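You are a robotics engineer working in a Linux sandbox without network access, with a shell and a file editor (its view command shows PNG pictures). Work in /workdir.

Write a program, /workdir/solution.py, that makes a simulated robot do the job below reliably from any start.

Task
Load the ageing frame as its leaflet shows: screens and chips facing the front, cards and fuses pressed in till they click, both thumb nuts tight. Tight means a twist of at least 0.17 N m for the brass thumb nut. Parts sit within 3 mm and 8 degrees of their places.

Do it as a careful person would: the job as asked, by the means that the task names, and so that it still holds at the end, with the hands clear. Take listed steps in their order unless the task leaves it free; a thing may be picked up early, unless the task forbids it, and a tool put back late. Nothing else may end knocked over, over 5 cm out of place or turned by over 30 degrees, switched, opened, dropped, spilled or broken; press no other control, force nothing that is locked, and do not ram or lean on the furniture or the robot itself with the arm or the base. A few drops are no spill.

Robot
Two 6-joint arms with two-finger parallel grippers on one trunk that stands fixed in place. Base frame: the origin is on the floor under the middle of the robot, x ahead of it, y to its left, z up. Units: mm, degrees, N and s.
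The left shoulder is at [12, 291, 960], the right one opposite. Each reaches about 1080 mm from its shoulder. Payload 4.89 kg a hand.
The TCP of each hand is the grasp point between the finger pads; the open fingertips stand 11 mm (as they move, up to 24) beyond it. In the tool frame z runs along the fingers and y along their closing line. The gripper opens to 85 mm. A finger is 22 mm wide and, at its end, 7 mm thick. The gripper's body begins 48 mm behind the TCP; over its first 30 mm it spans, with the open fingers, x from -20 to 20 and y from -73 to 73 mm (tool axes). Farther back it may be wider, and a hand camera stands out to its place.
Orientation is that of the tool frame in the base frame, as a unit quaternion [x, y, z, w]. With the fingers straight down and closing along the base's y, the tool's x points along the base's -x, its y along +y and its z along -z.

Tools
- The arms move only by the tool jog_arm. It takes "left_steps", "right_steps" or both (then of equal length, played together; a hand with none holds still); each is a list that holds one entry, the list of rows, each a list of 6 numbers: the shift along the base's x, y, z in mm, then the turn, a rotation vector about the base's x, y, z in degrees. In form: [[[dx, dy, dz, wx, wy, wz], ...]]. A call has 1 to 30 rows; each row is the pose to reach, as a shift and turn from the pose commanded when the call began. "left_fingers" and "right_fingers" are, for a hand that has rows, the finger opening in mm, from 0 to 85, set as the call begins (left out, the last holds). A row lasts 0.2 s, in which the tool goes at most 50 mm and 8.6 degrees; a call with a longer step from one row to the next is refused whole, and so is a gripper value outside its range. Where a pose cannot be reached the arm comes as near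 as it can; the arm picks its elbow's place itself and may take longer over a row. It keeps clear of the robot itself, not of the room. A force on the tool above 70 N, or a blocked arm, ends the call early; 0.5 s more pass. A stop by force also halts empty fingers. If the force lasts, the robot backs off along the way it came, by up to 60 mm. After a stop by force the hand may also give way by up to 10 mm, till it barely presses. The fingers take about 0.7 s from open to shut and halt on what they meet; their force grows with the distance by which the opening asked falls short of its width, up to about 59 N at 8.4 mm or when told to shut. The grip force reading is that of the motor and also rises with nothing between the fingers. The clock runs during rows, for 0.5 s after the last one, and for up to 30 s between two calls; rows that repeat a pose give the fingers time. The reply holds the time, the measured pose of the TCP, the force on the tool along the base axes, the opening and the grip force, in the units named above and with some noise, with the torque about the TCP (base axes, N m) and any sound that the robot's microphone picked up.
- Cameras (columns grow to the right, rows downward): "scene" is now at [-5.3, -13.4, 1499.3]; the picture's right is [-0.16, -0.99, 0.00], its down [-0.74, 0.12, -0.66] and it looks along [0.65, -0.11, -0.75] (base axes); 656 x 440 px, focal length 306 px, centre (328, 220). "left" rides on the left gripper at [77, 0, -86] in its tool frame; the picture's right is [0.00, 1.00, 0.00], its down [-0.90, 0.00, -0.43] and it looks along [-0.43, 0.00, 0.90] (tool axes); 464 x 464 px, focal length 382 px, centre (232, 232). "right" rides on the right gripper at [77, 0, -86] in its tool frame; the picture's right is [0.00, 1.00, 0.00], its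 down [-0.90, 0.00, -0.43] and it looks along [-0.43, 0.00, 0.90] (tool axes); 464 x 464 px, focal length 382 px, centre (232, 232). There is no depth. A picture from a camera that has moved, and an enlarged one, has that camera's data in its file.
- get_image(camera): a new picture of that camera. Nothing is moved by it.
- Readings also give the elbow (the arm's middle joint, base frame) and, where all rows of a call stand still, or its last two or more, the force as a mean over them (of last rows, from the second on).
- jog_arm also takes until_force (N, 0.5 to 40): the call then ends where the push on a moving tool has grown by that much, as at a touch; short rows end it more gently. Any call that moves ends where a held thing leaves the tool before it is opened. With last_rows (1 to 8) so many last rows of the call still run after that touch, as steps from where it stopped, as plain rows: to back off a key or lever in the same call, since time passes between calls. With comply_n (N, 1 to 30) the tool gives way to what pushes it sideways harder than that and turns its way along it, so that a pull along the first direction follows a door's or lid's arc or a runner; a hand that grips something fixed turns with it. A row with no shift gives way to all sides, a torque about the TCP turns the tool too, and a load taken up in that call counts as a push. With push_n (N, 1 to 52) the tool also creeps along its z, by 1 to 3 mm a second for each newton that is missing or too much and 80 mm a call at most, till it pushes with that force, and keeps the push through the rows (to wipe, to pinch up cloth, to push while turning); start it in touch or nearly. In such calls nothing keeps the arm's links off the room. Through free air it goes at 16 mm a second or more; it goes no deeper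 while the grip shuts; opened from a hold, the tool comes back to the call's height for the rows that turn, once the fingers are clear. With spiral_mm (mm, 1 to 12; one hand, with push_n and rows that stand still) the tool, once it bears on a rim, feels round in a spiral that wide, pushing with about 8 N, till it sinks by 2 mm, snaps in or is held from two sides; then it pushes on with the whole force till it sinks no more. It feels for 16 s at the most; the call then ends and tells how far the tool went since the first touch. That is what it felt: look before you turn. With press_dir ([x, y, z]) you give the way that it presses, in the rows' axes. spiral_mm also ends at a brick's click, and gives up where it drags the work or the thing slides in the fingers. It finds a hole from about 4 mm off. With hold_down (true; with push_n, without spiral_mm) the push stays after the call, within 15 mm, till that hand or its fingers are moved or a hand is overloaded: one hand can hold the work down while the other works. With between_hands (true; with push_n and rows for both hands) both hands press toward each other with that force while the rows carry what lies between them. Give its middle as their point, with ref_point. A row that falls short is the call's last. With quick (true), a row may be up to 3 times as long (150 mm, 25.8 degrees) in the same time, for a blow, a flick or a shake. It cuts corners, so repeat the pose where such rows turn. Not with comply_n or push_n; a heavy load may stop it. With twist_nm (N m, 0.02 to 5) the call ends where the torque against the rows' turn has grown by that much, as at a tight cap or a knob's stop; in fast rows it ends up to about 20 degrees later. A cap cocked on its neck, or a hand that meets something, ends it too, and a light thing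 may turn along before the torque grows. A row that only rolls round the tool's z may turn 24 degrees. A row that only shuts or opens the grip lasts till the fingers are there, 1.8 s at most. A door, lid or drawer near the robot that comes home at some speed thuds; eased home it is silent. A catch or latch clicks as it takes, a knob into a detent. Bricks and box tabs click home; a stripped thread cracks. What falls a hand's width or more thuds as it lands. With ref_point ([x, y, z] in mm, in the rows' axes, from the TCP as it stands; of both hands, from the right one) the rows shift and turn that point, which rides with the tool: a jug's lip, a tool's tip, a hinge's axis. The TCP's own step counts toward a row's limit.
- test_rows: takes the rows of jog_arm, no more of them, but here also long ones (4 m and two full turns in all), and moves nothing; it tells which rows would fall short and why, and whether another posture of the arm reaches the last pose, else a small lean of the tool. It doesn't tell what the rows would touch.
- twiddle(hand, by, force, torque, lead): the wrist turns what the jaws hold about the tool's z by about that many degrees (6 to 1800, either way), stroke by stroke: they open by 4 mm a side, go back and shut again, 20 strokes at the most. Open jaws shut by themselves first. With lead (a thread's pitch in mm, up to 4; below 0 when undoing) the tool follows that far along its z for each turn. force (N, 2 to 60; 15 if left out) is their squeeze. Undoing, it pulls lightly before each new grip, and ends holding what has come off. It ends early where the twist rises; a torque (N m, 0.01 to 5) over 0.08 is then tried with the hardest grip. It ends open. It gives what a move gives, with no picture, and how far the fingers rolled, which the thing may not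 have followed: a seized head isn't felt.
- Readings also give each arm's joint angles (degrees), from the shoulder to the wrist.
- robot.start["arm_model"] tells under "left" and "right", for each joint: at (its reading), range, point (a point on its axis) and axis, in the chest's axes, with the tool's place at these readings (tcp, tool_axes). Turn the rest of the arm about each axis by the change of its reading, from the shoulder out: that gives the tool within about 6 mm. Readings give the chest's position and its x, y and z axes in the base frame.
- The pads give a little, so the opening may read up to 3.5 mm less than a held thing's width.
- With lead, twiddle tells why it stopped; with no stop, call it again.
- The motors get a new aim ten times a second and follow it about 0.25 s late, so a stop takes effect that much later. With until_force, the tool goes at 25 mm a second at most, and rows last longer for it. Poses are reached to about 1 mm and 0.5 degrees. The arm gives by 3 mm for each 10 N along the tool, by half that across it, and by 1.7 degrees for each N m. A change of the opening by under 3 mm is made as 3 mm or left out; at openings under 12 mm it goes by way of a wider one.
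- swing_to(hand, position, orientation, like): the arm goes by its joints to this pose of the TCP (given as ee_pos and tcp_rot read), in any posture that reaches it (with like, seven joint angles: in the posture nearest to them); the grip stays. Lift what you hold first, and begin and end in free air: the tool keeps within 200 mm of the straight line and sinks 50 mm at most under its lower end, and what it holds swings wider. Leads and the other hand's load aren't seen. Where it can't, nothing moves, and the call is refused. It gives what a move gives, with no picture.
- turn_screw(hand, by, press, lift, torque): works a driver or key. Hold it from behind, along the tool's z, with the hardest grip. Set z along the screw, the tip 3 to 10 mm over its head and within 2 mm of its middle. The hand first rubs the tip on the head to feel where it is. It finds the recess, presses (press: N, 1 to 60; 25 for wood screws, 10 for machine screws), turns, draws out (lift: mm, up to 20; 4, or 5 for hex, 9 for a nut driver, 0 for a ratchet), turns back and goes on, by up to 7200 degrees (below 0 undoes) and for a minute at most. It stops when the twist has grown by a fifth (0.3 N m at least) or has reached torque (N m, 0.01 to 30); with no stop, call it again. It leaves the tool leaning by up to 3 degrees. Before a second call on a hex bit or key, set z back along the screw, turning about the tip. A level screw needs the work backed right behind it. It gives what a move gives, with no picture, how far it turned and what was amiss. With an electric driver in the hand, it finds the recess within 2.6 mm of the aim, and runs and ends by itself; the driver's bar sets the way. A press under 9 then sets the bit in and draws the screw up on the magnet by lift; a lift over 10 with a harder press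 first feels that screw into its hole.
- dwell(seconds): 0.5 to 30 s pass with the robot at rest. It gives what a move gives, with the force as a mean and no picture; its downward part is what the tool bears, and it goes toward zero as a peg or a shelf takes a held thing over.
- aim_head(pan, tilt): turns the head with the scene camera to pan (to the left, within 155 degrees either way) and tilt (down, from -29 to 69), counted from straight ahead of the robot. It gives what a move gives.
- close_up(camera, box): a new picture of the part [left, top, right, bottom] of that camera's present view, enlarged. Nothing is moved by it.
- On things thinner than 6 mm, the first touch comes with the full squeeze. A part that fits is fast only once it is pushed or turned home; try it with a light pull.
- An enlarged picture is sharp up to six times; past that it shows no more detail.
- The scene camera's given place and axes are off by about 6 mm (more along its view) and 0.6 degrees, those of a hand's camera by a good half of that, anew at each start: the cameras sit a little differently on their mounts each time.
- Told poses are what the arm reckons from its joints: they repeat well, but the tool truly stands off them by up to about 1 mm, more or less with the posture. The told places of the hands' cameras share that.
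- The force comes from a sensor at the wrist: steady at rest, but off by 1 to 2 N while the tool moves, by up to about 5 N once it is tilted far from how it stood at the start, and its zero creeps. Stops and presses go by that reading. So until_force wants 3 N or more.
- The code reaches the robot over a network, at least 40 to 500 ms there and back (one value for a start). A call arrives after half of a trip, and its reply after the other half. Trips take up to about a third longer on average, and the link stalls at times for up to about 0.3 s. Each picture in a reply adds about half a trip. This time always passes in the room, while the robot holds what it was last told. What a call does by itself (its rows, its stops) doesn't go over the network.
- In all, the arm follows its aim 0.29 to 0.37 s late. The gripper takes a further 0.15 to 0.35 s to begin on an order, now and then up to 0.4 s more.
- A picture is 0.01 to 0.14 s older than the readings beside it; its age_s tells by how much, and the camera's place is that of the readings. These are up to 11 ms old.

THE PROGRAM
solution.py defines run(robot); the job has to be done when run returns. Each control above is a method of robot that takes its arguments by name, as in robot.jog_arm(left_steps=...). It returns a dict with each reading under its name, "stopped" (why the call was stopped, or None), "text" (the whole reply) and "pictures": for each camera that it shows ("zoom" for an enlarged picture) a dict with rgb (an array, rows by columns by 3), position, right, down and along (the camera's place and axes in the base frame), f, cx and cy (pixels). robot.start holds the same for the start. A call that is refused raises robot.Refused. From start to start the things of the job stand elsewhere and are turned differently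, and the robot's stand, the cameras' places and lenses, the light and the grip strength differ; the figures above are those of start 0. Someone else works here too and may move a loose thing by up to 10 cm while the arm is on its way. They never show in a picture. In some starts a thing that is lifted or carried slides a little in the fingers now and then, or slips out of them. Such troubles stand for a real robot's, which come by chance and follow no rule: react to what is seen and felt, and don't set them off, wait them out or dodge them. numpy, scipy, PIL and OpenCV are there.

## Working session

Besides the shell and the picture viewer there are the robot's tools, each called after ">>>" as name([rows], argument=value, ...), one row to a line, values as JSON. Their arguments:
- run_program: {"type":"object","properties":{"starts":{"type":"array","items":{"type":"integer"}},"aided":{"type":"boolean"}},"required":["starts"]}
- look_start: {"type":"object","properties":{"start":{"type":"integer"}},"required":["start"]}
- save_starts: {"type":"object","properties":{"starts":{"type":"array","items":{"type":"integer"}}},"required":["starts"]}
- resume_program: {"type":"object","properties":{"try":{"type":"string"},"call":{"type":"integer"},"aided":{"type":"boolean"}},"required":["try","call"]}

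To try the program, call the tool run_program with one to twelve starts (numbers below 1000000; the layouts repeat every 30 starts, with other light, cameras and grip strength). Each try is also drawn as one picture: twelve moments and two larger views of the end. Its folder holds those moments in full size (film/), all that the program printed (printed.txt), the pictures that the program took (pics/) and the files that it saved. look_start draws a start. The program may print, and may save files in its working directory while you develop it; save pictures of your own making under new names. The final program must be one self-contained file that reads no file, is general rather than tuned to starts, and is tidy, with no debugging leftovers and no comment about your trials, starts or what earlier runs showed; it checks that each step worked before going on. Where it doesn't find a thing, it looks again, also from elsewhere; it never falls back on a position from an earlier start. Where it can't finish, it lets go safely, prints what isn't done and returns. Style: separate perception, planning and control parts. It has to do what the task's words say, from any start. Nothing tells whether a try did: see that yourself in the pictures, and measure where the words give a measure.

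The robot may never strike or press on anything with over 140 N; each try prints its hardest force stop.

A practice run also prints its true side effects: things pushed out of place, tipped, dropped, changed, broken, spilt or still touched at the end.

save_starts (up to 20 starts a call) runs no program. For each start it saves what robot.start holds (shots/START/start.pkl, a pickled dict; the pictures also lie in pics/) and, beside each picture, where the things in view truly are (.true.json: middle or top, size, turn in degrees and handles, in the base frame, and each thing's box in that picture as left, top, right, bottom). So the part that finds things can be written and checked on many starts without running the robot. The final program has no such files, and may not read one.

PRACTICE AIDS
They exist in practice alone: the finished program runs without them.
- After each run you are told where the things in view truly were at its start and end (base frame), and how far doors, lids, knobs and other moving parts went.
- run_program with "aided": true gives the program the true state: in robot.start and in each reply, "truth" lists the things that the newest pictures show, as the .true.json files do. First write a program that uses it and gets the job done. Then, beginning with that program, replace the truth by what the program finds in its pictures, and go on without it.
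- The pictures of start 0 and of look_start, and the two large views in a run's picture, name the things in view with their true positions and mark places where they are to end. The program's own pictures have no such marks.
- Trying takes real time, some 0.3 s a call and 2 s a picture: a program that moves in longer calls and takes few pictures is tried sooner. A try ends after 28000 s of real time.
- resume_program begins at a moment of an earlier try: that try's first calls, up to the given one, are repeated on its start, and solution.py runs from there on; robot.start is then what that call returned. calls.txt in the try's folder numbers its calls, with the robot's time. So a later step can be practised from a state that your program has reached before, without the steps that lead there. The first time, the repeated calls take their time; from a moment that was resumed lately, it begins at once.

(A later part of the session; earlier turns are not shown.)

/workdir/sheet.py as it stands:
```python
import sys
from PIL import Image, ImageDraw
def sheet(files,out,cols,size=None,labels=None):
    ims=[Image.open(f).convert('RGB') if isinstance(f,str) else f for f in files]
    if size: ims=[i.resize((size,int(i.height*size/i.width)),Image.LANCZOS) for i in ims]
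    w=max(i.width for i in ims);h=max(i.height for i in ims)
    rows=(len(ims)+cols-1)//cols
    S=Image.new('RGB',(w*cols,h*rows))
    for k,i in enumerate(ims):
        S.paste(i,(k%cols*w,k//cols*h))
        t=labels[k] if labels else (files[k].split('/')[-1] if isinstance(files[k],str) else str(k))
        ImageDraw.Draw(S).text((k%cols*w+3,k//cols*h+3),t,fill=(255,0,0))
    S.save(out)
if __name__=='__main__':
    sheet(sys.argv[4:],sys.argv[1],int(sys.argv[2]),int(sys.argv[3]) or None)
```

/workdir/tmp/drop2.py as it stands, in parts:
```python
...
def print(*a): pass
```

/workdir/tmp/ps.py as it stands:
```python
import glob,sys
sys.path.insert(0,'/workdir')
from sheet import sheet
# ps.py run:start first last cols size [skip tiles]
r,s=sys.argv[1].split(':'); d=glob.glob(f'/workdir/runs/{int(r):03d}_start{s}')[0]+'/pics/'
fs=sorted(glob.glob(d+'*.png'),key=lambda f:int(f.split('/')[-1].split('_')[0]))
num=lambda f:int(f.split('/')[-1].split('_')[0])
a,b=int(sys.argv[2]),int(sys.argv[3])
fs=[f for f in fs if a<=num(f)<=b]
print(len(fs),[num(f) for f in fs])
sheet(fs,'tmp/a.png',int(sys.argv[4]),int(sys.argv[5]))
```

```bash
cd /workdir && cat dev_wrap.py | head -120; cat build.py
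```

```text
import pickle, time, os, sys, traceback
np.set_printoptions(precision=2, suppress=True, linewidth=200)
DEV = {'n': 0, 't': 0.0, 'file': None, 'echo': False}
def _fmt(a):
    if isinstance(a, (float, np.floating)): return f'{a:.2f}'
    if isinstance(a, dict): return '{' + ', '.join(f'{k}:{_fmt(v)}' for k, v in a.items()) + '}'
    if isinstance(a, (list, tuple)): return '(' + ', '.join(_fmt(v) for v in a) + ')'
    return str(a)
def log(*a):
    line = f"[{DEV['n']} {DEV['t']:.0f}s] " + ' '.join(_fmt(x) for x in a)
    if DEV['echo']: print(line)
    elif DEV['file']: DEV['file'].write(line + '\n'); DEV['file'].flush()
def _bare(r):
    r = dict(r); r['pictures'] = {k: {a: b for a, b in p.items() if a != 'rgb'} for k, p in (r.get('pictures') or {}).items()}
    return r
def show(station, p):
    q = inverse(station.bench.frame) @ p
    return np.r_[q[:3, 3], rotvec_of(q)]
def truth_near(station, thing):
    T = [t for t in station.link.readings.get('truth', []) if length(np.array(t['centre']) - thing.middle) < 32 and thing.kind.name.split()[-1] in t['name']]
    return [(station.bench.local(t['centre']), t['foot_top_z'], t['yaw'], t['tilt']) for t in T]
def truth_off(station, thing):
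    k = thing.kind; pts = np.concatenate(k.bulk); mid = carry(thing.pose, (pts.min(0) + pts.max(0)) / 2)
    T = [t for t in station.link.readings.get('truth', []) if k.name.split()[-1] in t['name'] and length(np.array(t['centre']) - mid) < 22]
    return [(((np.array(t['centre']) - mid) @ thing.pose[:3, :3]).round(1), t['tilt'], round(tilt_of(thing.pose)), t['foot_top_z']) for t in T[:1]]
_SKIP = ('time_s', 'left_', 'right_', 'chest', 'head pan')
class Logged:
    def __init__(self, robot, first=0):
        self.robot, self.start, self.Refused = robot, robot.start, robot.Refused
        DEV['n'] = first; DEV['file'] = open('log.txt', 'w'); self.out = open('replies.pkl', 'wb')
        pickle.dump((first, 'start', {}, _bare(robot.start)), self.out)
    def __getattr__(self, name):
        def call(**kw):
            try: r = getattr(self.robot, name)(**kw)
            except self.Refused as e:
                log('REFUSED', name, e); raise
            DEV['n'] += 1; DEV['t'] = r.get('time_s', DEV['t'])
            pickle.dump((DEV['n'], name, kw, _bare(r)), self.out); self.out.flush()
            words = ' | '.join(l for l in r['text'].splitlines() if l.strip() and not l.startswith(_SKIP) and 'joints allow' not in l).replace('the force on the tool changed by as much as was asked; the commanded pose now lies on the row\'s line, as far along as the tool got', 'touch')
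            if name not in ('get_image', 'close_up'):
                side = kw.get('hand') or ('left' if 'left_steps' in kw else 'right')
                opts = {k: v for k, v in kw.items() if not k.endswith('_steps')}
                rows = kw.get(side + '_steps', [[]])[0]
                log('  >', name, side[0], len(rows), opts, np.array(r[side + '_ee_pos']), 'F', np.array(r[side + '_ft_force']), 'M', np.array(r[side + '_moment']), 'w', r[side + '_grip_width'], 'g', r[side + '_gripper_force'], words[:400])
            return r
        return call
def dump_state(job):
    st, b = job.station, job.station.bench
    if not DEV['file'] or b is None: return
    state = dict(frame=b.frame, rack=b.fuse_rack, leaflet=b.leaflet, holders=[(k.name, p) for k, p in b.holders], surveyed=b.surveyed,
                 things=[(t.kind.name, t.pose, t.fitted, not t.doubtful) for t in b.things],
                 seats=[None if s.thing is None else b.things.index(s.thing) for s in job.seats],
                 cams=[(c.mount, c.seat) for c in [st.scene] + list(st.cameras.values())], bias=[a.bias for a in st.arms])
    with open('states.pkl', 'ab') as f: pickle.dump((DEV['n'], state), f)
def states_of(run):
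    import glob
    r, _, s = str(run).partition(':'); out = {}
    with open(glob.glob(f'/workdir/runs/{int(r):03d}_start{s or "*"}')[0] + '/states.pkl', 'rb') as f:
        while True:
            try: n, state = pickle.load(f); out[n] = state
            except EOFError: return out
def load_state(job, run, n):
    states = states_of(run); state = states[max(k for k in states if k <= n)]
    st = job.station; kinds = {k.name: k for k in KINDS}
    b = st.bench = Bench(state['frame']); st.planner = Planner(b, st.arms)
    b.fuse_rack, b.leaflet, b.surveyed = state['rack'], state['leaflet'], state['surveyed']
    b.holders = [(kinds[k], p) for k, p in state['holders']]
    for k, p, fitted, studied in state['things']:
        t = Thing(kinds[k], p); t.fitted, t.doubtful = fitted, t.lies and not studied; b.things.append(t)
    for s, k in zip(job.seats, state['seats']): s.thing = None if k is None else b.things[k]
    for c, (mount, seat) in zip([st.scene] + list(st.cameras.values()), state['cams']): c.mount, c.seat = mount, seat
    for a, bias in zip(st.arms, state['bias']): a.bias = bias
def resumed(robot, run, n):
    import glob, json
    from PIL import Image
    r, _, s = str(run).partition(':'); folder = glob.glob(f'/workdir/runs/{int(r):03d}_start{s or "*"}')[0]
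    first = pickle.load(open(folder + '/replies.pkl', 'rb'))[3]
    start = dict(first)
    with open(folder + '/replies.pkl', 'rb') as f:
        while True:
            k, _, _, rep = pickle.load(f); start.update(rep)
            if k >= n: break
    start.update({k: v for k, v in robot.start.items() if k not in ('pictures', 'arm_model')})
    start['pictures'] = {k: dict(p, rgb=np.full((440, 656, 3) if k == 'scene' else (464, 464, 3), 128, np.uint8)) for k, p in first['pictures'].items()}
    robot = Logged(robot, n); robot.start = start
    job = Job(robot); load_state(job, run, n)
    return job
Thing.cramped = False
import glob,sys
def source(dev=True):
    s='\n\n'.join(open(f).read() for f in sorted(glob.glob('/workdir/src/*.py')))
    if dev: return s+'\n\n'+open('/workdir/dev_wrap.py').read()
    return ''.join(l for l in s.splitlines(True) if not l.rstrip().endswith('#dev'))
if __name__=='__main__':
    final='--final' in sys.argv
    s=source(not final)
    for extra in sys.argv[1:]:
        if not extra.startswith('--'): s+='\n\n'+open(extra).read()
    open('/workdir/solution.py','w').write(s); compile(s,'solution.py','exec'); print(len(s.splitlines()),'lines')
```

```bash
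cd /workdir && python3 tmp/ps.py 46:360 192 398 8 240; sed -n 165,360p runs/046_start360/calls.txt | awk '{printf "%s:%s%s ", $1,$2,($4=="jog_arm"?"":"P")} END{print ""}'
```

```text
43 [192, 195, 197, 200, 211, 212, 216, 217, 221, 231, 232, 241, 242, 255, 258, 260, 262, 274, 276, 278, 281, 283, 294, 295, 304, 313, 314, 320, 321, 326, 335, 336, 349, 352, 354, 365, 366, 374, 377, 379, 388, 389, 398]
165:367.3 166:367.4P 167:369.9 168:371.3 169:372.7 170:374.1 171:376.3 172:379.2 173:380.6 174:382.4 175:388.3 176:388.4P 177:388.7P 178:392.9 179:394.3 180:397.5 181:397.6P 182:397.8P 183:401.9 184:403.9 185:408.6 186:408.7P 187:411.9 188:413.3 189:414.7 190:416.9 191:418.9 192:420.5 193:422.4 194:425.7 195:425.8P 196:426.0P 197:430.0 198:431.2 199:432.9 200:435.9 201:438.6 202:441.2 203:442.8 204:442.9P 205:443.2P 206:446.9 207:448.2 208:449.4 209:451.1 210:454.4 211:457.4 212:460.1 213:461.5 214:463.5 215:464.7 216:466.3 217:466.4P 218:485.0 219:485.2P 220:489.5 221:489.6P 222:504.7 223:504.8P 224:507.9 225:509.4 226:510.7 227:512.9 228:515.4 229:516.5 230:517.9 231:519.9 232:539.9 233:540.1P 234:544.4 235:544.5P 236:565.1 237:565.3P 238:569.6 239:569.8P 240:588.8 241:588.9P 242:592.4 243:593.8 244:595.2 245:596.6 246:598.8 247:601.5 248:603.0 249:604.7 250:608.4 251:608.5P 252:608.8P 253:612.1 254:613.5 255:614.9 256:616.1 257:618.9 258:620.7 259:622.7 260:633.1 261:633.3P 262:636.6 263:638.0 264:640.2 265:643.0 266:644.8 267:646.6 268:652.8 269:653.0P 270:653.2P 271:656.7 272:658.1 273:659.5 274:660.7 275:664.0 276:664.2P 277:664.4P 278:667.9 279:670.0 280:674.5 281:674.7P 282:677.7 283:679.1 284:680.5 285:682.7 286:684.5 287:685.9 288:687.7 289:690.7 290:690.9P 291:691.1P 292:694.6 293:696.0 294:697.4 295:698.6 296:700.6 297:703.3 298:706.5 299:707.9 300:709.9 301:711.1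 302:712.7 303:712.9P 304:745.7 305:745.9P 306:777.9 307:778.1P 308:781.4 309:782.8 310:784.2 311:785.6 312:787.6 313:790.3 314:791.9 315:793.7 316:797.2 317:797.3P 318:797.6P 319:802.0 320:803.4 321:804.5 322:807.5 323:808.9 324:810.9 325:825.5 326:825.6P 327:830.0 328:830.1P 329:837.8 330:837.9P 331:841.4 332:842.8 333:844.2 334:846.2 335:849.1 336:850.5 337:852.3 338:857.8 339:857.9P 340:858.1P 341:861.5 342:862.9 343:864.1 344:866.9 345:868.8 346:870.7 347:881.0 348:881.1P 349:884.6 350:886.0 351:887.4 352:888.8 353:891.0 354:893.8 355:895.4 356:897.2 357:903.7 358:903.8P 359:904.0P 360:907.6 
```

View /workdir/tmp/a.png

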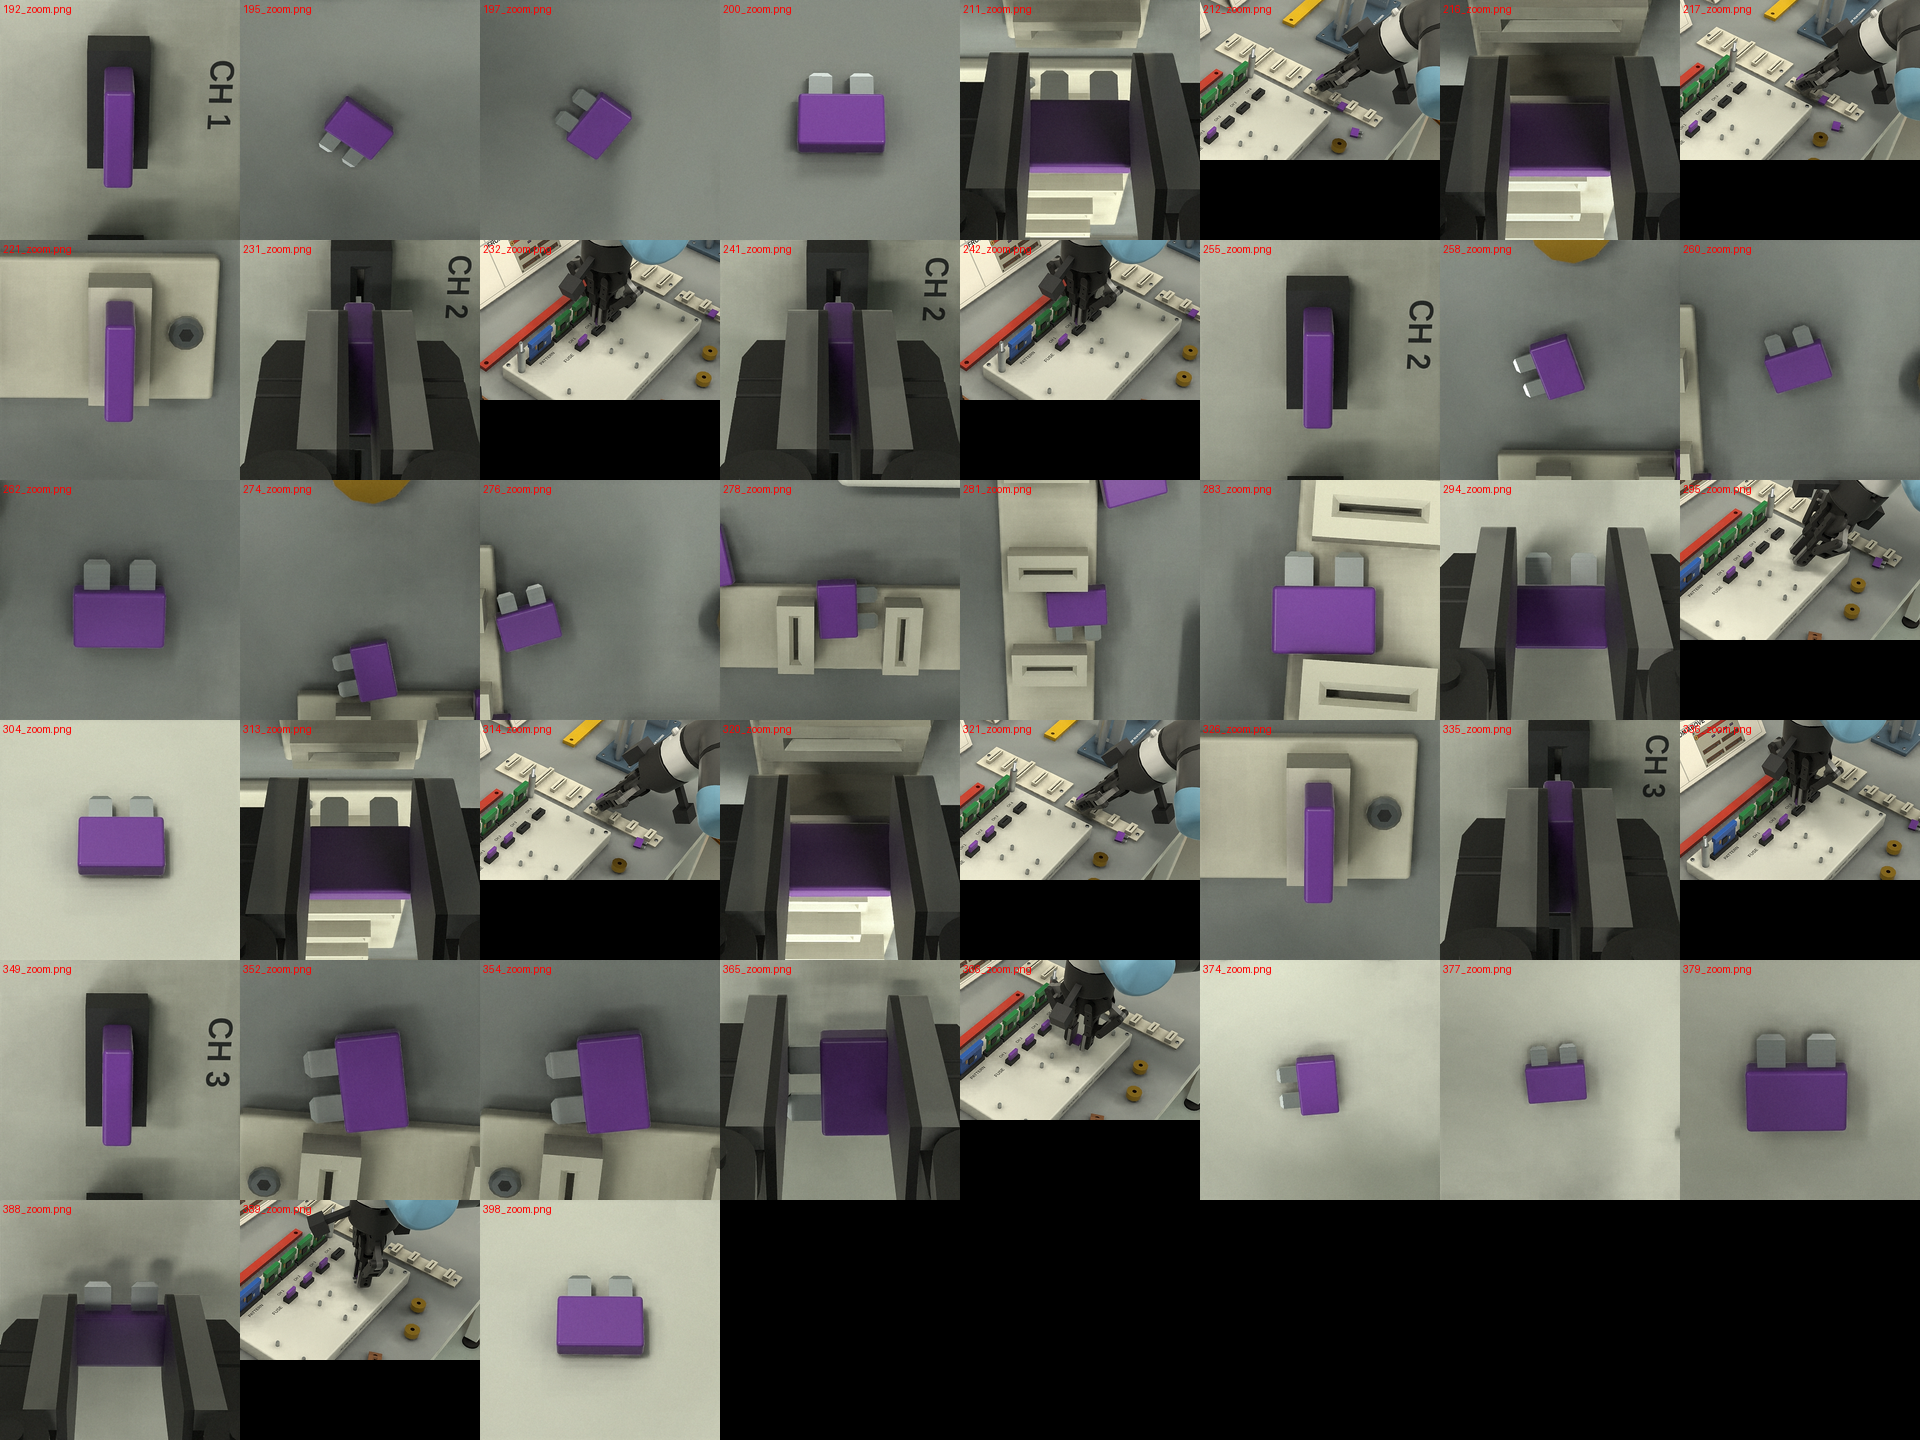

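```bash
cd /workdir && cat > solution.py <<'E'
def run(robot):
    s = robot.start
    print(s.get('stopped'))
    print("\n".join(l for l in s.get('text', '').splitlines() if not l.startswith('left'))[:1500])
E
python3 tmp/ps.py 46:360 398 575 8 240; sed -n 360,520p runs/046_start360/calls.txt | awk '{printf "%s:%s%s ", $1,$2,($4=="jog_arm"?"":"P")} END{print ""}'
```

```text
37 [398, 408, 409, 415, 416, 420, 431, 432, 445, 447, 450, 460, 461, 466, 467, 471, 473, 484, 485, 501, 503, 514, 515, 528, 530, 538, 539, 543, 544, 548, 550, 560, 561, 568, 569, 573, 575]
360:907.6 361:909.0 362:910.4 363:911.8 364:915.0 365:915.1P 366:915.3P 367:918.9 368:920.9 369:925.4 370:925.6P 371:928.6 372:930.0 373:931.4 374:932.8 375:934.8 376:936.8 377:938.4 378:940.2 379:943.4 380:943.6P 381:943.8P 382:947.4 383:948.8 384:950.2 385:951.4 386:953.2 387:956.0 388:958.8 389:961.7 390:963.1 391:965.1 392:966.3 393:967.9 394:968.0P 395:972.5 396:972.7P 397:978.2 398:978.3P 399:982.2 400:983.6 401:985.0 402:986.4 403:988.4 404:990.4 405:992.0 406:993.8 407:996.9 408:997.0P 409:997.2P 410:1001.6 411:1003.0 412:1004.2 413:1009.3 414:1009.4P 415:1009.6P 416:1014.2 417:1016.2 418:1019.6 419:1019.8P 420:1023.7 421:1023.8P 422:1026.8 423:1028.2 424:1029.6 425:1031.0 426:1033.2 427:1035.2 428:1036.6 429:1038.4 430:1043.0 431:1043.2P 432:1043.4P 433:1047.5 434:1048.9 435:1050.1 436:1052.0 437:1053.6 438:1055.2 439:1119.4P 440:1182.4P 441:1183.6 442:1218.1P 443:1219.7 444:1221.7 445:1224.6 446:1224.7P 447:1228.5 448:1228.7P 449:1231.5 450:1232.9 451:1234.3 452:1235.7 453:1237.7 454:1239.9 455:1241.3 456:1243.1 457:1247.0 458:1247.2P 459:1247.4P 460:1251.2 461:1252.4 462:1255.2 463:1321.1P 464:1384.2P 465:1385.2 466:1419.8P 467:1420.8 468:1422.8 469:1425.8 470:1425.9P 471:1431.2 472:1431.3P 473:1434.3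 474:1435.7 475:1437.9 476:1440.1 477:1441.7 478:1443.5 479:1450.4 480:1450.5P 481:1450.8P 482:1455.2 483:1456.4 484:1459.9 485:1460.0P 486:1460.3P 487:1464.5 488:1466.4 489:1468.5 490:1468.6P 491:1473.1 492:1473.2P 493:1476.7 494:1478.1 495:1479.5 496:1480.9 497:1482.9 498:1484.9 499:1486.5 500:1488.2 501:1493.2 502:1493.3P 503:1493.6P 504:1497.5 505:1498.9 506:1500.3 507:1501.5 508:1504.8 509:1505.0P 510:1505.2P 511:1509.3 512:1511.3 513:1513.9 514:1514.1P 515:1517.7 516:1517.9P 517:1520.7 518:1522.1 519:1524.1 520:1526.1 
```

View /workdir/tmp/a.png

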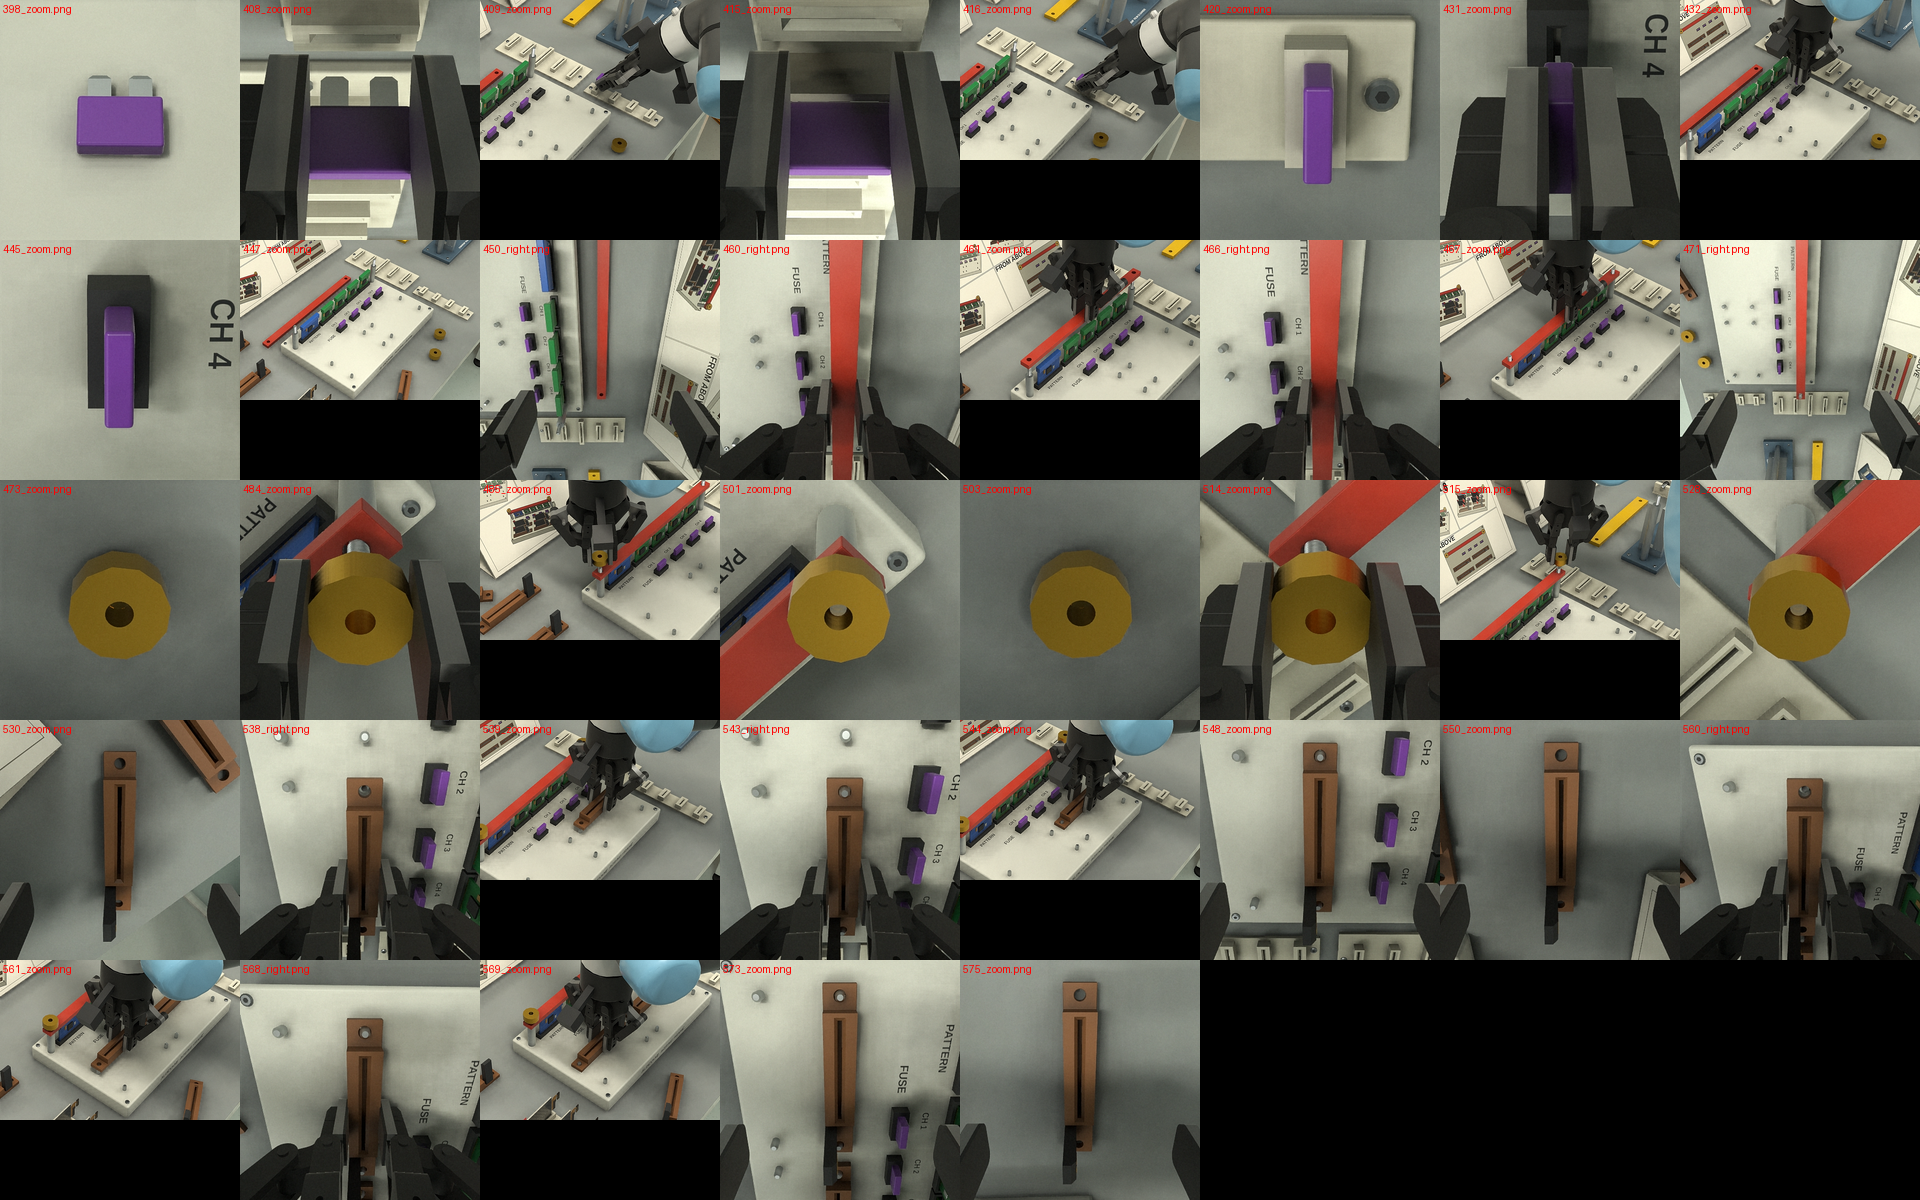

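>>> resume_program(try="046_start360", call=231)

```text
start 360: the program ran to its end; ended at 520 s after 0 calls; force stops 1, the hardest at 126 N; side effects: none; picture: runs/047_start360/film.png
truly, at the start (base frame, mm): brown module cradle middle [517.0, -243.0, 766.0], turned 160.0 degrees; burn-in display middle [423.0, -120.0, 774.0], turned -45.0 degrees; brown module cradle middle [563.0, 57.0, 766.0], turned -47.0 degrees; burn-in display middle [447.0, -96.0, 774.0], turned -45.0 degrees; brown module cradle middle [671.0, 185.0, 766.0], turned 90.0 degrees; burn-in display middle [471.0, -72.0, 774.0], turned -45.0 degrees; brown module cradle middle [643.0, 98.0, 766.0], turned -47.0 degrees; burn-in display middle [495.0, -48.0, 774.0], turned -45.0 degrees; red clamp bar middle [767.0, -87.0, 744.0], turned -46.0 degrees; purple blade fuse middle [693.0, -394.0, 743.0], turned 154.0 degrees; green driver card middle [848.0, -323.0, 766.0], turned -45.0 degrees; purple blade fuse middle [779.0, -467.0, 743.0], turned -172.0 degrees; green driver card middle [872.0, -299.0, 766.0], turned -45.0 degrees; purple blade fuse middle [757.0, -383.0, 747.0], turned -42.0 degrees; green driver card middle [920.0, -251.0, 766.0], turned -45.0 degrees; purple blade fuse middle [800.0, -353.0, 755.0], turned -45.0 degrees
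truly, at the end (base frame, mm): brown module cradle middle [517.0, -243.0, 766.0], turned 160.0 degrees; burn-in display middle [423.0, -120.0, 774.0], turned -45.0 degrees; brown module cradle middle [563.0, 57.0, 766.0], turned -47.0 degrees; burn-in display middle [447.0, -96.0, 774.0], turned -45.0 degrees; brown module cradle middle [671.0, 185.0, 766.0], turned 90.0 degrees; burn-in display middle [471.0, -72.0, 774.0], turned -45.0 degrees; brown module cradle middle [643.0, 98.0, 766.0], turned -47.0 degrees; burn-in display middle [495.0, -48.0, 774.0], turned -45.0 degrees; red clamp bar middle [767.0, -87.0, 744.0], turned -46.0 degrees; purple blade fuse middle [713.0, -405.0, 745.0], turned 147.0 degrees; green driver card middle [738.0, -149.0, 790.0], turned -45.0 degrees; green driver card middle [706.0, -118.0, 790.0], turned -45.0 degrees; purple blade fuse middle [757.0, -383.0, 747.0], turned -42.0 degrees; green driver card middle [800.0, -211.0, 790.0], turned -45.0 degrees; green driver card middle [769.0, -180.0, 790.0], turned -45.0 degrees; blue pattern card middle [667.0, -78.0, 790.0], turned -45.0 degrees
None
time_s: 519.9
right_ee_pos: [703.2, -397.0, 813.0]
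right_tcp_rot: [-0.527, 0.849, -0.029, 0.02]
right_ft_force: [0.1, 0.8, 0.5]
right_moment: [-0.11, 0.04, -0.01]
right_grip_width: 24.8
right_gripper_force: 0.1
right_joint angles: [-9.6, 32.7, 0.0, 100.9, 137.6, 91.0, -73.2]
right_elbow: [288.0, -450.9, 1318.0]
right joints allow a turn about the tool's z of: [240.0, -100.0]
chest position: [0.2, 0.0, 960.0]
chest axes: [[1.0, 0.0, 0.0], [0.0, 1.0, 0.0], [0.0, 0.0, 1.0]]
head pan, tilt: [-5.5, 49.1]
stops so far: 1, the hardest at 126 N
```

>>> resume_program(try="046_start360", call=229)

```text
start 360: the program ran to its end; ended at 517 s after 0 calls; force stops 1, the hardest at 126 N; side effects: ag fuse0 is still touched; picture: runs/048_start360/film.png
truly, at the start (base frame, mm): brown module cradle middle [517.0, -243.0, 766.0], turned 160.0 degrees; burn-in display middle [423.0, -120.0, 774.0], turned -45.0 degrees; brown module cradle middle [563.0, 57.0, 766.0], turned -47.0 degrees; burn-in display middle [447.0, -96.0, 774.0], turned -45.0 degrees; brown module cradle middle [671.0, 185.0, 766.0], turned 90.0 degrees; burn-in display middle [471.0, -72.0, 774.0], turned -45.0 degrees; brown module cradle middle [643.0, 98.0, 766.0], turned -47.0 degrees; burn-in display middle [495.0, -48.0, 774.0], turned -45.0 degrees; red clamp bar middle [767.0, -87.0, 744.0], turned -46.0 degrees; purple blade fuse middle [693.0, -394.0, 743.0], turned 154.0 degrees; green driver card middle [848.0, -323.0, 766.0], turned -45.0 degrees; purple blade fuse middle [779.0, -467.0, 743.0], turned -172.0 degrees; green driver card middle [872.0, -299.0, 766.0], turned -45.0 degrees; purple blade fuse middle [757.0, -383.0, 747.0], turned -42.0 degrees; green driver card middle [920.0, -251.0, 766.0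], turned -45.0 degrees; purple blade fuse middle [800.0, -353.0, 755.0], turned -45.0 degrees
truly, at the end (base frame, mm): brown module cradle middle [517.0, -243.0, 766.0], turned 160.0 degrees; burn-in display middle [423.0, -120.0, 774.0], turned -45.0 degrees; brown module cradle middle [563.0, 57.0, 766.0], turned -47.0 degrees; burn-in display middle [447.0, -96.0, 774.0], turned -45.0 degrees; brown module cradle middle [671.0, 185.0, 766.0], turned 90.0 degrees; burn-in display middle [471.0, -72.0, 774.0], turned -45.0 degrees; brown module cradle middle [643.0, 98.0, 766.0], turned -47.0 degrees; burn-in display middle [495.0, -48.0, 774.0], turned -45.0 degrees; red clamp bar middle [767.0, -87.0, 744.0], turned -46.0 degrees; purple blade fuse middle [705.0, -402.0, 770.0], turned -24.0 degrees; green driver card middle [738.0, -149.0, 790.0], turned -45.0 degrees; green driver card middle [706.0, -118.0, 790.0], turned -45.0 degrees; purple blade fuse middle [757.0, -383.0, 747.0], turned -42.0 degrees; green driver card middle [800.0, -211.0, 790.0], turned -45.0 degrees; green driver card middle [769.0, -180.0, 790.0], turned -45.0 degrees; blue pattern card middle [667.0, -78.0, 790.0], turned -45.0 degrees
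stopped in row 1 (right hand): the force on the tool passed its limit at 126 N (the readings are from after the stop); the commanded pose is now the measured one
time_s: 516.5
right_ee_pos: [702.9, -395.7, 792.5]
right_tcp_rot: [-0.526, 0.849, -0.032, 0.023]
right_ft_force: [0.1, 1.9, 3.3]
right_mean force: [-12.2, 1.0, 40.26]
right_moment: [-0.19, 0.07, -0.04]
right_grip_width: 5.2
right_gripper_force: 46.4
right_joint angles: [-9.6, 35.0, 0.0, 101.4, 140.7, 90.9, -73.2]
right_elbow: [300.9, -454.0, 1308.0]
right joints allow a turn about the tool's z of: [240.0, -100.0]
chest position: [-1.3, 1.3, 960.2]
chest axes: [[1.0, 0.0003, 0.0013], [-0.0003, 1.0, -0.0013], [-0.0013, 0.0013, 1.0]]
head pan, tilt: [-5.5, 49.1]
stops so far: 1, the hardest at 126 N
stopped in row 1 (right hand): the force on the tool passed its limit at 126 N (the readings are from after the stop); the commanded pose is now the measured one
```

>>> resume_program(try="046_start360", call=228)

```text
start 360: the program ran to its end; ended at 515 s after 0 calls; force stops 0; side effects: none; picture: runs/049_start360/film.png
truly, at the start (base frame, mm): brown module cradle middle [517.0, -243.0, 766.0], turned 160.0 degrees; burn-in display middle [423.0, -120.0, 774.0], turned -45.0 degrees; brown module cradle middle [563.0, 57.0, 766.0], turned -47.0 degrees; burn-in display middle [447.0, -96.0, 774.0], turned -45.0 degrees; brown module cradle middle [671.0, 185.0, 766.0], turned 90.0 degrees; burn-in display middle [471.0, -72.0, 774.0], turned -45.0 degrees; brown module cradle middle [643.0, 98.0, 766.0], turned -47.0 degrees; burn-in display middle [495.0, -48.0, 774.0], turned -45.0 degrees; red clamp bar middle [767.0, -87.0, 744.0], turned -46.0 degrees; purple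 blade fuse middle [693.0, -394.0, 743.0], turned 154.0 degrees; green driver card middle [848.0, -323.0, 766.0], turned -45.0 degrees; purple blade fuse middle [779.0, -467.0, 743.0], turned -172.0 degrees; green driver card middle [872.0, -299.0, 766.0], turned -45.0 degrees; purple blade fuse middle [757.0, -383.0, 747.0], turned -42.0 degrees; green driver card middle [920.0, -251.0, 766.0], turned -45.0 degrees; purple blade fuse middle [800.0, -353.0, 755.0], turned -45.0 degrees
truly, at the end (base frame, mm): brown module cradle middle [517.0, -243.0, 766.0], turned 160.0 degrees; burn-in display middle [423.0, -120.0, 774.0], turned -45.0 degrees; brown module cradle middle [563.0, 57.0, 766.0], turned -47.0 degrees; burn-in display middle [447.0, -96.0, 774.0], turned -45.0 degrees; brown module cradle middle [671.0, 185.0, 766.0], turned 90.0 degrees; burn-in display middle [471.0, -72.0, 774.0], turned -45.0 degrees; brown module cradle middle [643.0, 98.0, 766.0], turned -47.0 degrees; burn-in display middle [495.0, -48.0, 774.0], turned -45.0 degrees; red clamp bar middle [767.0, -87.0, 744.0], turned -46.0 degrees; purple blade fuse middle [693.0, -394.0, 743.0], turned 154.0 degrees; green driver card middle [738.0, -149.0, 790.0], turned -45.0 degrees; green driver card middle [706.0, -118.0, 790.0], turned -45.0 degrees; purple blade fuse middle [757.0, -383.0, 747.0], turned -42.0 degrees; green driver card middle [800.0, -211.0, 790.0], turned -45.0 degrees; green driver card middle [769.0, -180.0, 790.0], turned -45.0 degrees; blue pattern card middle [667.0, -78.0, 790.0], turned -45.0 degrees
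stopped in row 9 (right hand): the force on the tool changed by as much as was asked; the commanded pose now lies on the row's line, as far along as the tool got
time_s: 515.4
right_ee_pos: [695.0, -390.6, 763.7]
right_tcp_rot: [-0.531, 0.847, 0.0, 0.0]
right_ft_force: [0.5, 0.4, 0.7]
right_moment: [-0.04, 0.08, 0.01]
right_grip_width: 24.8
right_gripper_force: 0.1
right_joint angles: [-9.5, 37.5, 0.0, 100.5, 138.0, 90.0, -73.7]
right_elbow: [316.0, -455.9, 1297.0]
right joints allow a turn about the tool's z of: [240.0, -100.0]
chest position: [0.2, 0.0, 960.0]
chest axes: [[1.0, 0.0, 0.0], [0.0, 1.0, 0.0], [0.0, 0.0, 1.0]]
head pan, tilt: [-5.5, 49.1]
stopped in row 9 (right hand): the force on the tool changed by as much as was asked; the commanded pose now lies on the row's line, as far along as the tool got
```

```bash
cd /workdir && cat src/52_grips.py
```

```text
class Grip:
    """A way to hold a part: pose is the tool's pose in the part's frame.

    The fingers close on point, along the part's y when spin is 0, and reach past it by bite. A lean
    above 0 raises the camera's side; aside moves the pads toward the camera. play is the room at each pad
    before the fingers close. With by_touch, the fingertips feel for the surface that the part lies on.
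    With sideways, the part's x counts as its up. roll tips the hand about the part's x.
    """

    def __init__(self, point, spin, lean, bite, width, play=5.0, cost=0.0, aside=0.0, by_touch=False, sideways=False,
                 roll=0.0):
        self.pose = (shift(*point) @ turn(X * roll) @ turn(Y * 90 * sideways) @ turn(Z * spin) @ turn(Y * lean)
                     @ FINGERS_DOWN @ shift(aside, 0, bite - tip_reach(width)))
        self.width, self.opening, self.cost, self.by_touch = width, width + 2 * play, cost, by_touch
        self.least_width = max(width / 2, width - 3)
        self.label = (tuple(point), spin, lean, play, 'touch' * by_touch, 'sideways' * sideways, roll)  #dev


class Pinch:
    """A grip that is made up for a part in a tight spot."""

    by_touch = True

    def __init__(self, pose, width, opening, cost):
        self.pose, self.width, self.opening, self.cost = pose, width, opening, cost
        self.least_width = min(width / 2, 3.0)
        self.label = ('pinch', width, opening, cost)  #dev

    def resembles(self, other):
        return length(step_between(self.pose, other.pose) * (1, 1, 1, 0.2, 0.2, 0.2)) < 4


def either_way(*angles):
    return [sign * angle for angle in angles for sign in (1, -1)]


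FACES, EDGES = (0, 180), (90, -90)
LEANS = [0] + either_way(10, 20, 28, 35, 42)
SLANTS = either_way(33, 39, 45, 52, 60, 75, 90, 105, 120, 135)


def flat_grips(point, width, depth, leans, play, cost, sideways=False):
    """Grips by the edges of a part that lies on a face: the fingertips reach down to depth below a point in it.

    At a lean of 90 the tool stands square on the face; otherwise a corner of each pad holds the part.
    Below 62 the same grip can then hold the part upright.
    """
    grips = []
    for spin, lean in itertools.product(EDGES, leans):
        under = -depth * np.sign(spin) * np.sign(lean)
        aside = 0.0 if abs(lean) == 90 else -11.0 * np.sign(lean) * np.sign(90 - abs(lean))
        grips.append(Grip(point + under * Y, spin, lean, 0, width, play, cost, aside, True, sideways))
    return grips


def all_round(point, spins, bite, width, play, cost, sideways=False):
    """Grips on a point from every side."""
    return [Grip(point, spin, lean, bite, width, play, cost, sideways=sideways)
            for spin in spins for lean in range(-165, 181, 15)]


def card_grips(width):
    return ([Grip((0, 0, 39), spin, lean, 8, 8, 4.5) for spin in FACES for lean in LEANS]
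            + [Grip((0, 0, 28), spin, lean, 9, width, 4, 3.0) for spin in EDGES for lean in LEANS])


def fallen_card_grips(width):
    return (flat_grips((0, 0, 39), width, 2.9, SLANTS, 3.5, 2.0) + all_round((0, 0, 39), EDGES, 5, width, 3.5, 1.5)
            + all_round((0, 0, 16), EDGES, 7, width, 3.5, 4.0) + all_round((0, 0, 39), FACES, 4, 8, 4.5, 1.0)
            + flat_grips((0, 0, 22), 44, 0.5, SLANTS[4:], 3.5, 5.0, True)
            + all_round((0, 0, 22), EDGES, 7, 44, 3.5, 4.0, True))


GRIPS = {
    PATTERN_CARD: card_grips(52.0),
    DRIVER_CARD: card_grips(34.0),
    FUSE: ([Grip((0, 0, 14), spin, lean, 4.5 - abs(lean) / 9, 5, 4) for spin in FACES for lean in LEANS[:5]]
           + [Grip((0, 0, 14), spin, lean, 4.5 - abs(lean) / 9, 19, 3, 1.0) for spin in EDGES for lean in LEANS[:7]]
           + flat_grips((0, 0, 14.5), 19, 1.8, (-35, -40), 3, 0.0)
           + flat_grips((0, 0, 13), 19, 1.8, (90, -90), 3, 0.0)
           + flat_grips((0, 0, 13), 19, 1.8, (-50, -60, 60, -75, 75, 105, -105, 120, -120, 135), 3, 0.5)),
    BAR: [Grip((x, 0, 1), spin, 0, 0, 16, 5, abs(x) / 20) for spin in FACES for x in (0, 30, -30, 60, -60)],
    NUT: [Grip((0, 0, 4.5), spin, 0, 0, 23, 5) for spin in range(0, 360, 30)],
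    CRADLE: ([Grip((x, 0, 9), spin, lean, 6.5 - abs(lean) / 6, 20, 4, abs(x) / 20)
              for spin in FACES for x in (0, -25) for lean in LEANS[:7]]
             + [Grip((40, -6.25, 42), spin, lean, 8, 14, 4, 4.0) for spin in EDGES for lean in LEANS[:7]]
             + [Grip((40, -6.25, 42), spin, lean, 8, 7.5, 5, 6.0) for spin in FACES for lean in LEANS[:7]]),
    DISPLAY: [Grip((2, 0, 38), spin, lean, 8, 2.3, 5.5, spin / 60) for spin in FACES for lean in LEANS[:7]],
}

# Further grips for a bar that lies close beside something: nearer its ends, or with the hand tipped away.
HEMMED_BAR_GRIPS = [Grip((x, 0, 1 + 18.5 * np.sin(np.radians(abs(roll)))), spin, 0, 0, 16, 3,
                         1 + abs(x) / 30 + abs(roll) / 8, roll=roll)
                    for spin in FACES for x in [0] + either_way(45, 90, 120) for roll in [0] + either_way(4, 8)]

# Further grips for parts that have fallen over.
FALLEN_GRIPS = {
    PATTERN_CARD: fallen_card_grips(52.0),
    DRIVER_CARD: fallen_card_grips(34.0),
    FUSE: [Grip((0, 0, 13), spin, lean, 1.5, 5, 4, 2.0)
           for spin in FACES for lean in either_way(45, 65, 90, 135) + [180]],
    BAR: [Grip((x, 0, 4), spin, lean, 5, 8, 5, abs(x) / 20, sideways=True)
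          for spin in EDGES for lean in either_way(90) for x in (0, 50, -50)],
    NUT: [Grip((0, 0, 9), spin, lean, 0.5 if lean % 90 else 4, 23, 4, 2.0)
          for spin in range(0, 360, 30) for lean in either_way(45, 90, 135) + [180]],
    CRADLE: (flat_grips((40, -6.25, 40), 14, 3.1, SLANTS, 4, 3.0) + all_round((40, -6.25, 42), EDGES, 6, 14, 4, 3.0)
             + all_round((-8, 0, 8), FACES, 4, 20, 4, 3.0) + all_round((-8, 0, 8), EDGES, 5, 16, 4, 3.0, True)),
    DISPLAY: (flat_grips((0, 0, 46), 65.6, 0.75, SLANTS[:12], 3, 5.0)
              + flat_grips((0, 0, 8), 65.6, 0.75, either_way(110, 130, 150), 3, 5.0)
              + flat_grips((-8, 0, 24.25), 48.5, 0.75, either_way(60, 120, 140), 3.5, 4.0, True)
              + flat_grips((20, 0, 24.25), 48.5, 0.75, SLANTS[:12], 3.5, 3.0, True)
              + flat_grips((4, 0, 24.25), 48.5, 0.75, SLANTS[12:], 3.5, 3.0, True)
              + all_round((14, 0, 24.25), EDGES, 6, 48.5, 3.5, 2.0, True)
              + all_round((8, 0, 30), FACES, 4, 2.3, 5.5, 1.0)),
}


def squeeze(points):
    """How the pads would close on a part, given as a point for each mm, from between the fingertips in the tool's axes.

    Gives the risk that it escapes, the middle and the width of what they hold, and the opening that it needs; or None.
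    """
    held, rims, passed = (points[(abs(points[:, 0]) < 11 - rim) & (points[:, 2] < -rim)]
                          for rim in (1.8, 0, -1.5))
    if len(held) < 65:
        return None
    low, high = held[:, 1].min(), held[:, 1].max()
    first, second = held[held[:, 1] < low + 0.6][:, ::2], held[held[:, 1] > high - 0.6][:, ::2]
    skew = KDTree(first).query(second)[0].min() / max(high - low, 1.0)
    middle, width = (low + high) / 2, np.ptp(rims[:, 1])
    wedge, opening = (width - (high - low)) / 1.8, 2 * (np.abs(passed[:, 1] - middle).max() + 2.5)
    if skew > 0.5 or wedge > 1.0 or high - low < 1.5 or opening > WIDE_OPEN:
        return None
    risk = 10 * skew + 4 * wedge + 4 / np.sqrt(min(len(first), len(second))) + 3 * max(1 - len(held) / 2300, 0)
    return risk, middle, width, opening


def pinch_attitudes(thing):
    """Attitudes of the tool in which the pads meet a part's faces squarely. A fuse is small enough to take any."""
    if thing.kind is FUSE:
        return [turn(Z * yaw) @ turn(Y * lean) @ turn(X * roll) @ FINGERS_DOWN
                for yaw, lean, roll in itertools.product(range(0, 180, 10), (0, 25, -25, 42, -42), (0, 12, -12))]
    return [turn(Z * np.degrees(np.arctan2(-x, y))) @ turn(X * np.degrees(np.arcsin(z))) @ turn(Y * lean) @ FINGERS_DOWN
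            for x, y, z in thing.pose[:3, :3].T if abs(z) < 0.6 for lean in range(-50, 51, 10)]


def is_near(solid, thing):
    """Whether a solid may be in the way of fingers that take a part."""
    return clearance([solid], thing.solids(), 45.0) < 45.0


def pinches(thing, obstacles):
    """Grips on a part for which the fingers have room: the safest for each attitude of the tool."""
    firm, limp = ([GLASS], [PULL_TAB, FLEX_TAIL]) if thing.kind is DISPLAY else (thing.kind.bulk, [])
    body = carry(thing.pose, np.concatenate([lattice(solid) for solid in firm]))
    near = [solid for solid in obstacles if is_near(solid, thing)] + carried(thing.pose, limp)
    found = []
    for attitude in pinch_attitudes(thing):
        points, holds = carry(inverse(attitude), body), []
        for aside in np.arange(points[:, 0].min() - 6, points[:, 0].max() + 6, thing.kind.span / 12):
            strip = points[abs(points[:, 0] - aside) < 12.5]
            strip = strip[strip[:, 2] < strip[:, 2].min() + 16]
            for depth in strip[:, 2].min() + np.arange(2.5, 14, 0.75):
                tips = carry(attitude, box((aside - 11, aside + 11), [strip[:, 1].mean()], [depth]))
                hold = tips[:, 2].min() > body[:, 2].min() - 1.5 and squeeze(strip - (aside, 0, depth))
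                if hold:
                    risk, middle, width, opening = hold
                    holds.append((risk + (180 - tilt_of(attitude)) / 25,
                                  attitude @ shift(aside, middle, depth - tip_reach(width)), width, opening))
        for risk, tool, width, opening in sorted(holds, key=lambda hold: hold[0]):
            fingers = finger_solids(width) + finger_solids(opening)
            if all(clearance(carried(raised(tool, rise), fingers), near, 2.0) > 0.3 + rise for rise in (0.9, 0.0)):
                found += [Pinch(inverse(thing.pose) @ tool @ turn(Z * spin), width, opening, risk) for spin in FACES]
                break
    fresh = [pinch for pinch in found if not any(pinch.resembles(other) for other in thing.failed)]
    return sorted(fresh, key=lambda pinch: pinch.cost)[:60]


def hover_pose(tool, distance=55.0):
    """Pose short of a grip, from which the hand's camera has the part in its middle."""
    return tool @ shift(z=-distance)


def viewpoint(chain, camera_seat, point, yaw, lean, distance):
    """Pose of a tool whose camera looks at a point from a distance. It leans toward the arm's shoulder."""
    outward = np.radians(chain.bearing(point))
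    attitude = turn(np.array([np.sin(outward), -np.cos(outward), 0]) * lean) @ turn(Z * yaw) @ FINGERS_DOWN
    return shift(*point) @ attitude @ shift(*-carry(camera_seat, Z * distance))


def over(tool, height):
    """Pose from which the open fingers come down on a grip: above it, in the plane of the pads."""
    upward = Z - tool[:3, 1] * tool[2, 1]
    return shift(*upward * height / length(upward)) @ tool
```

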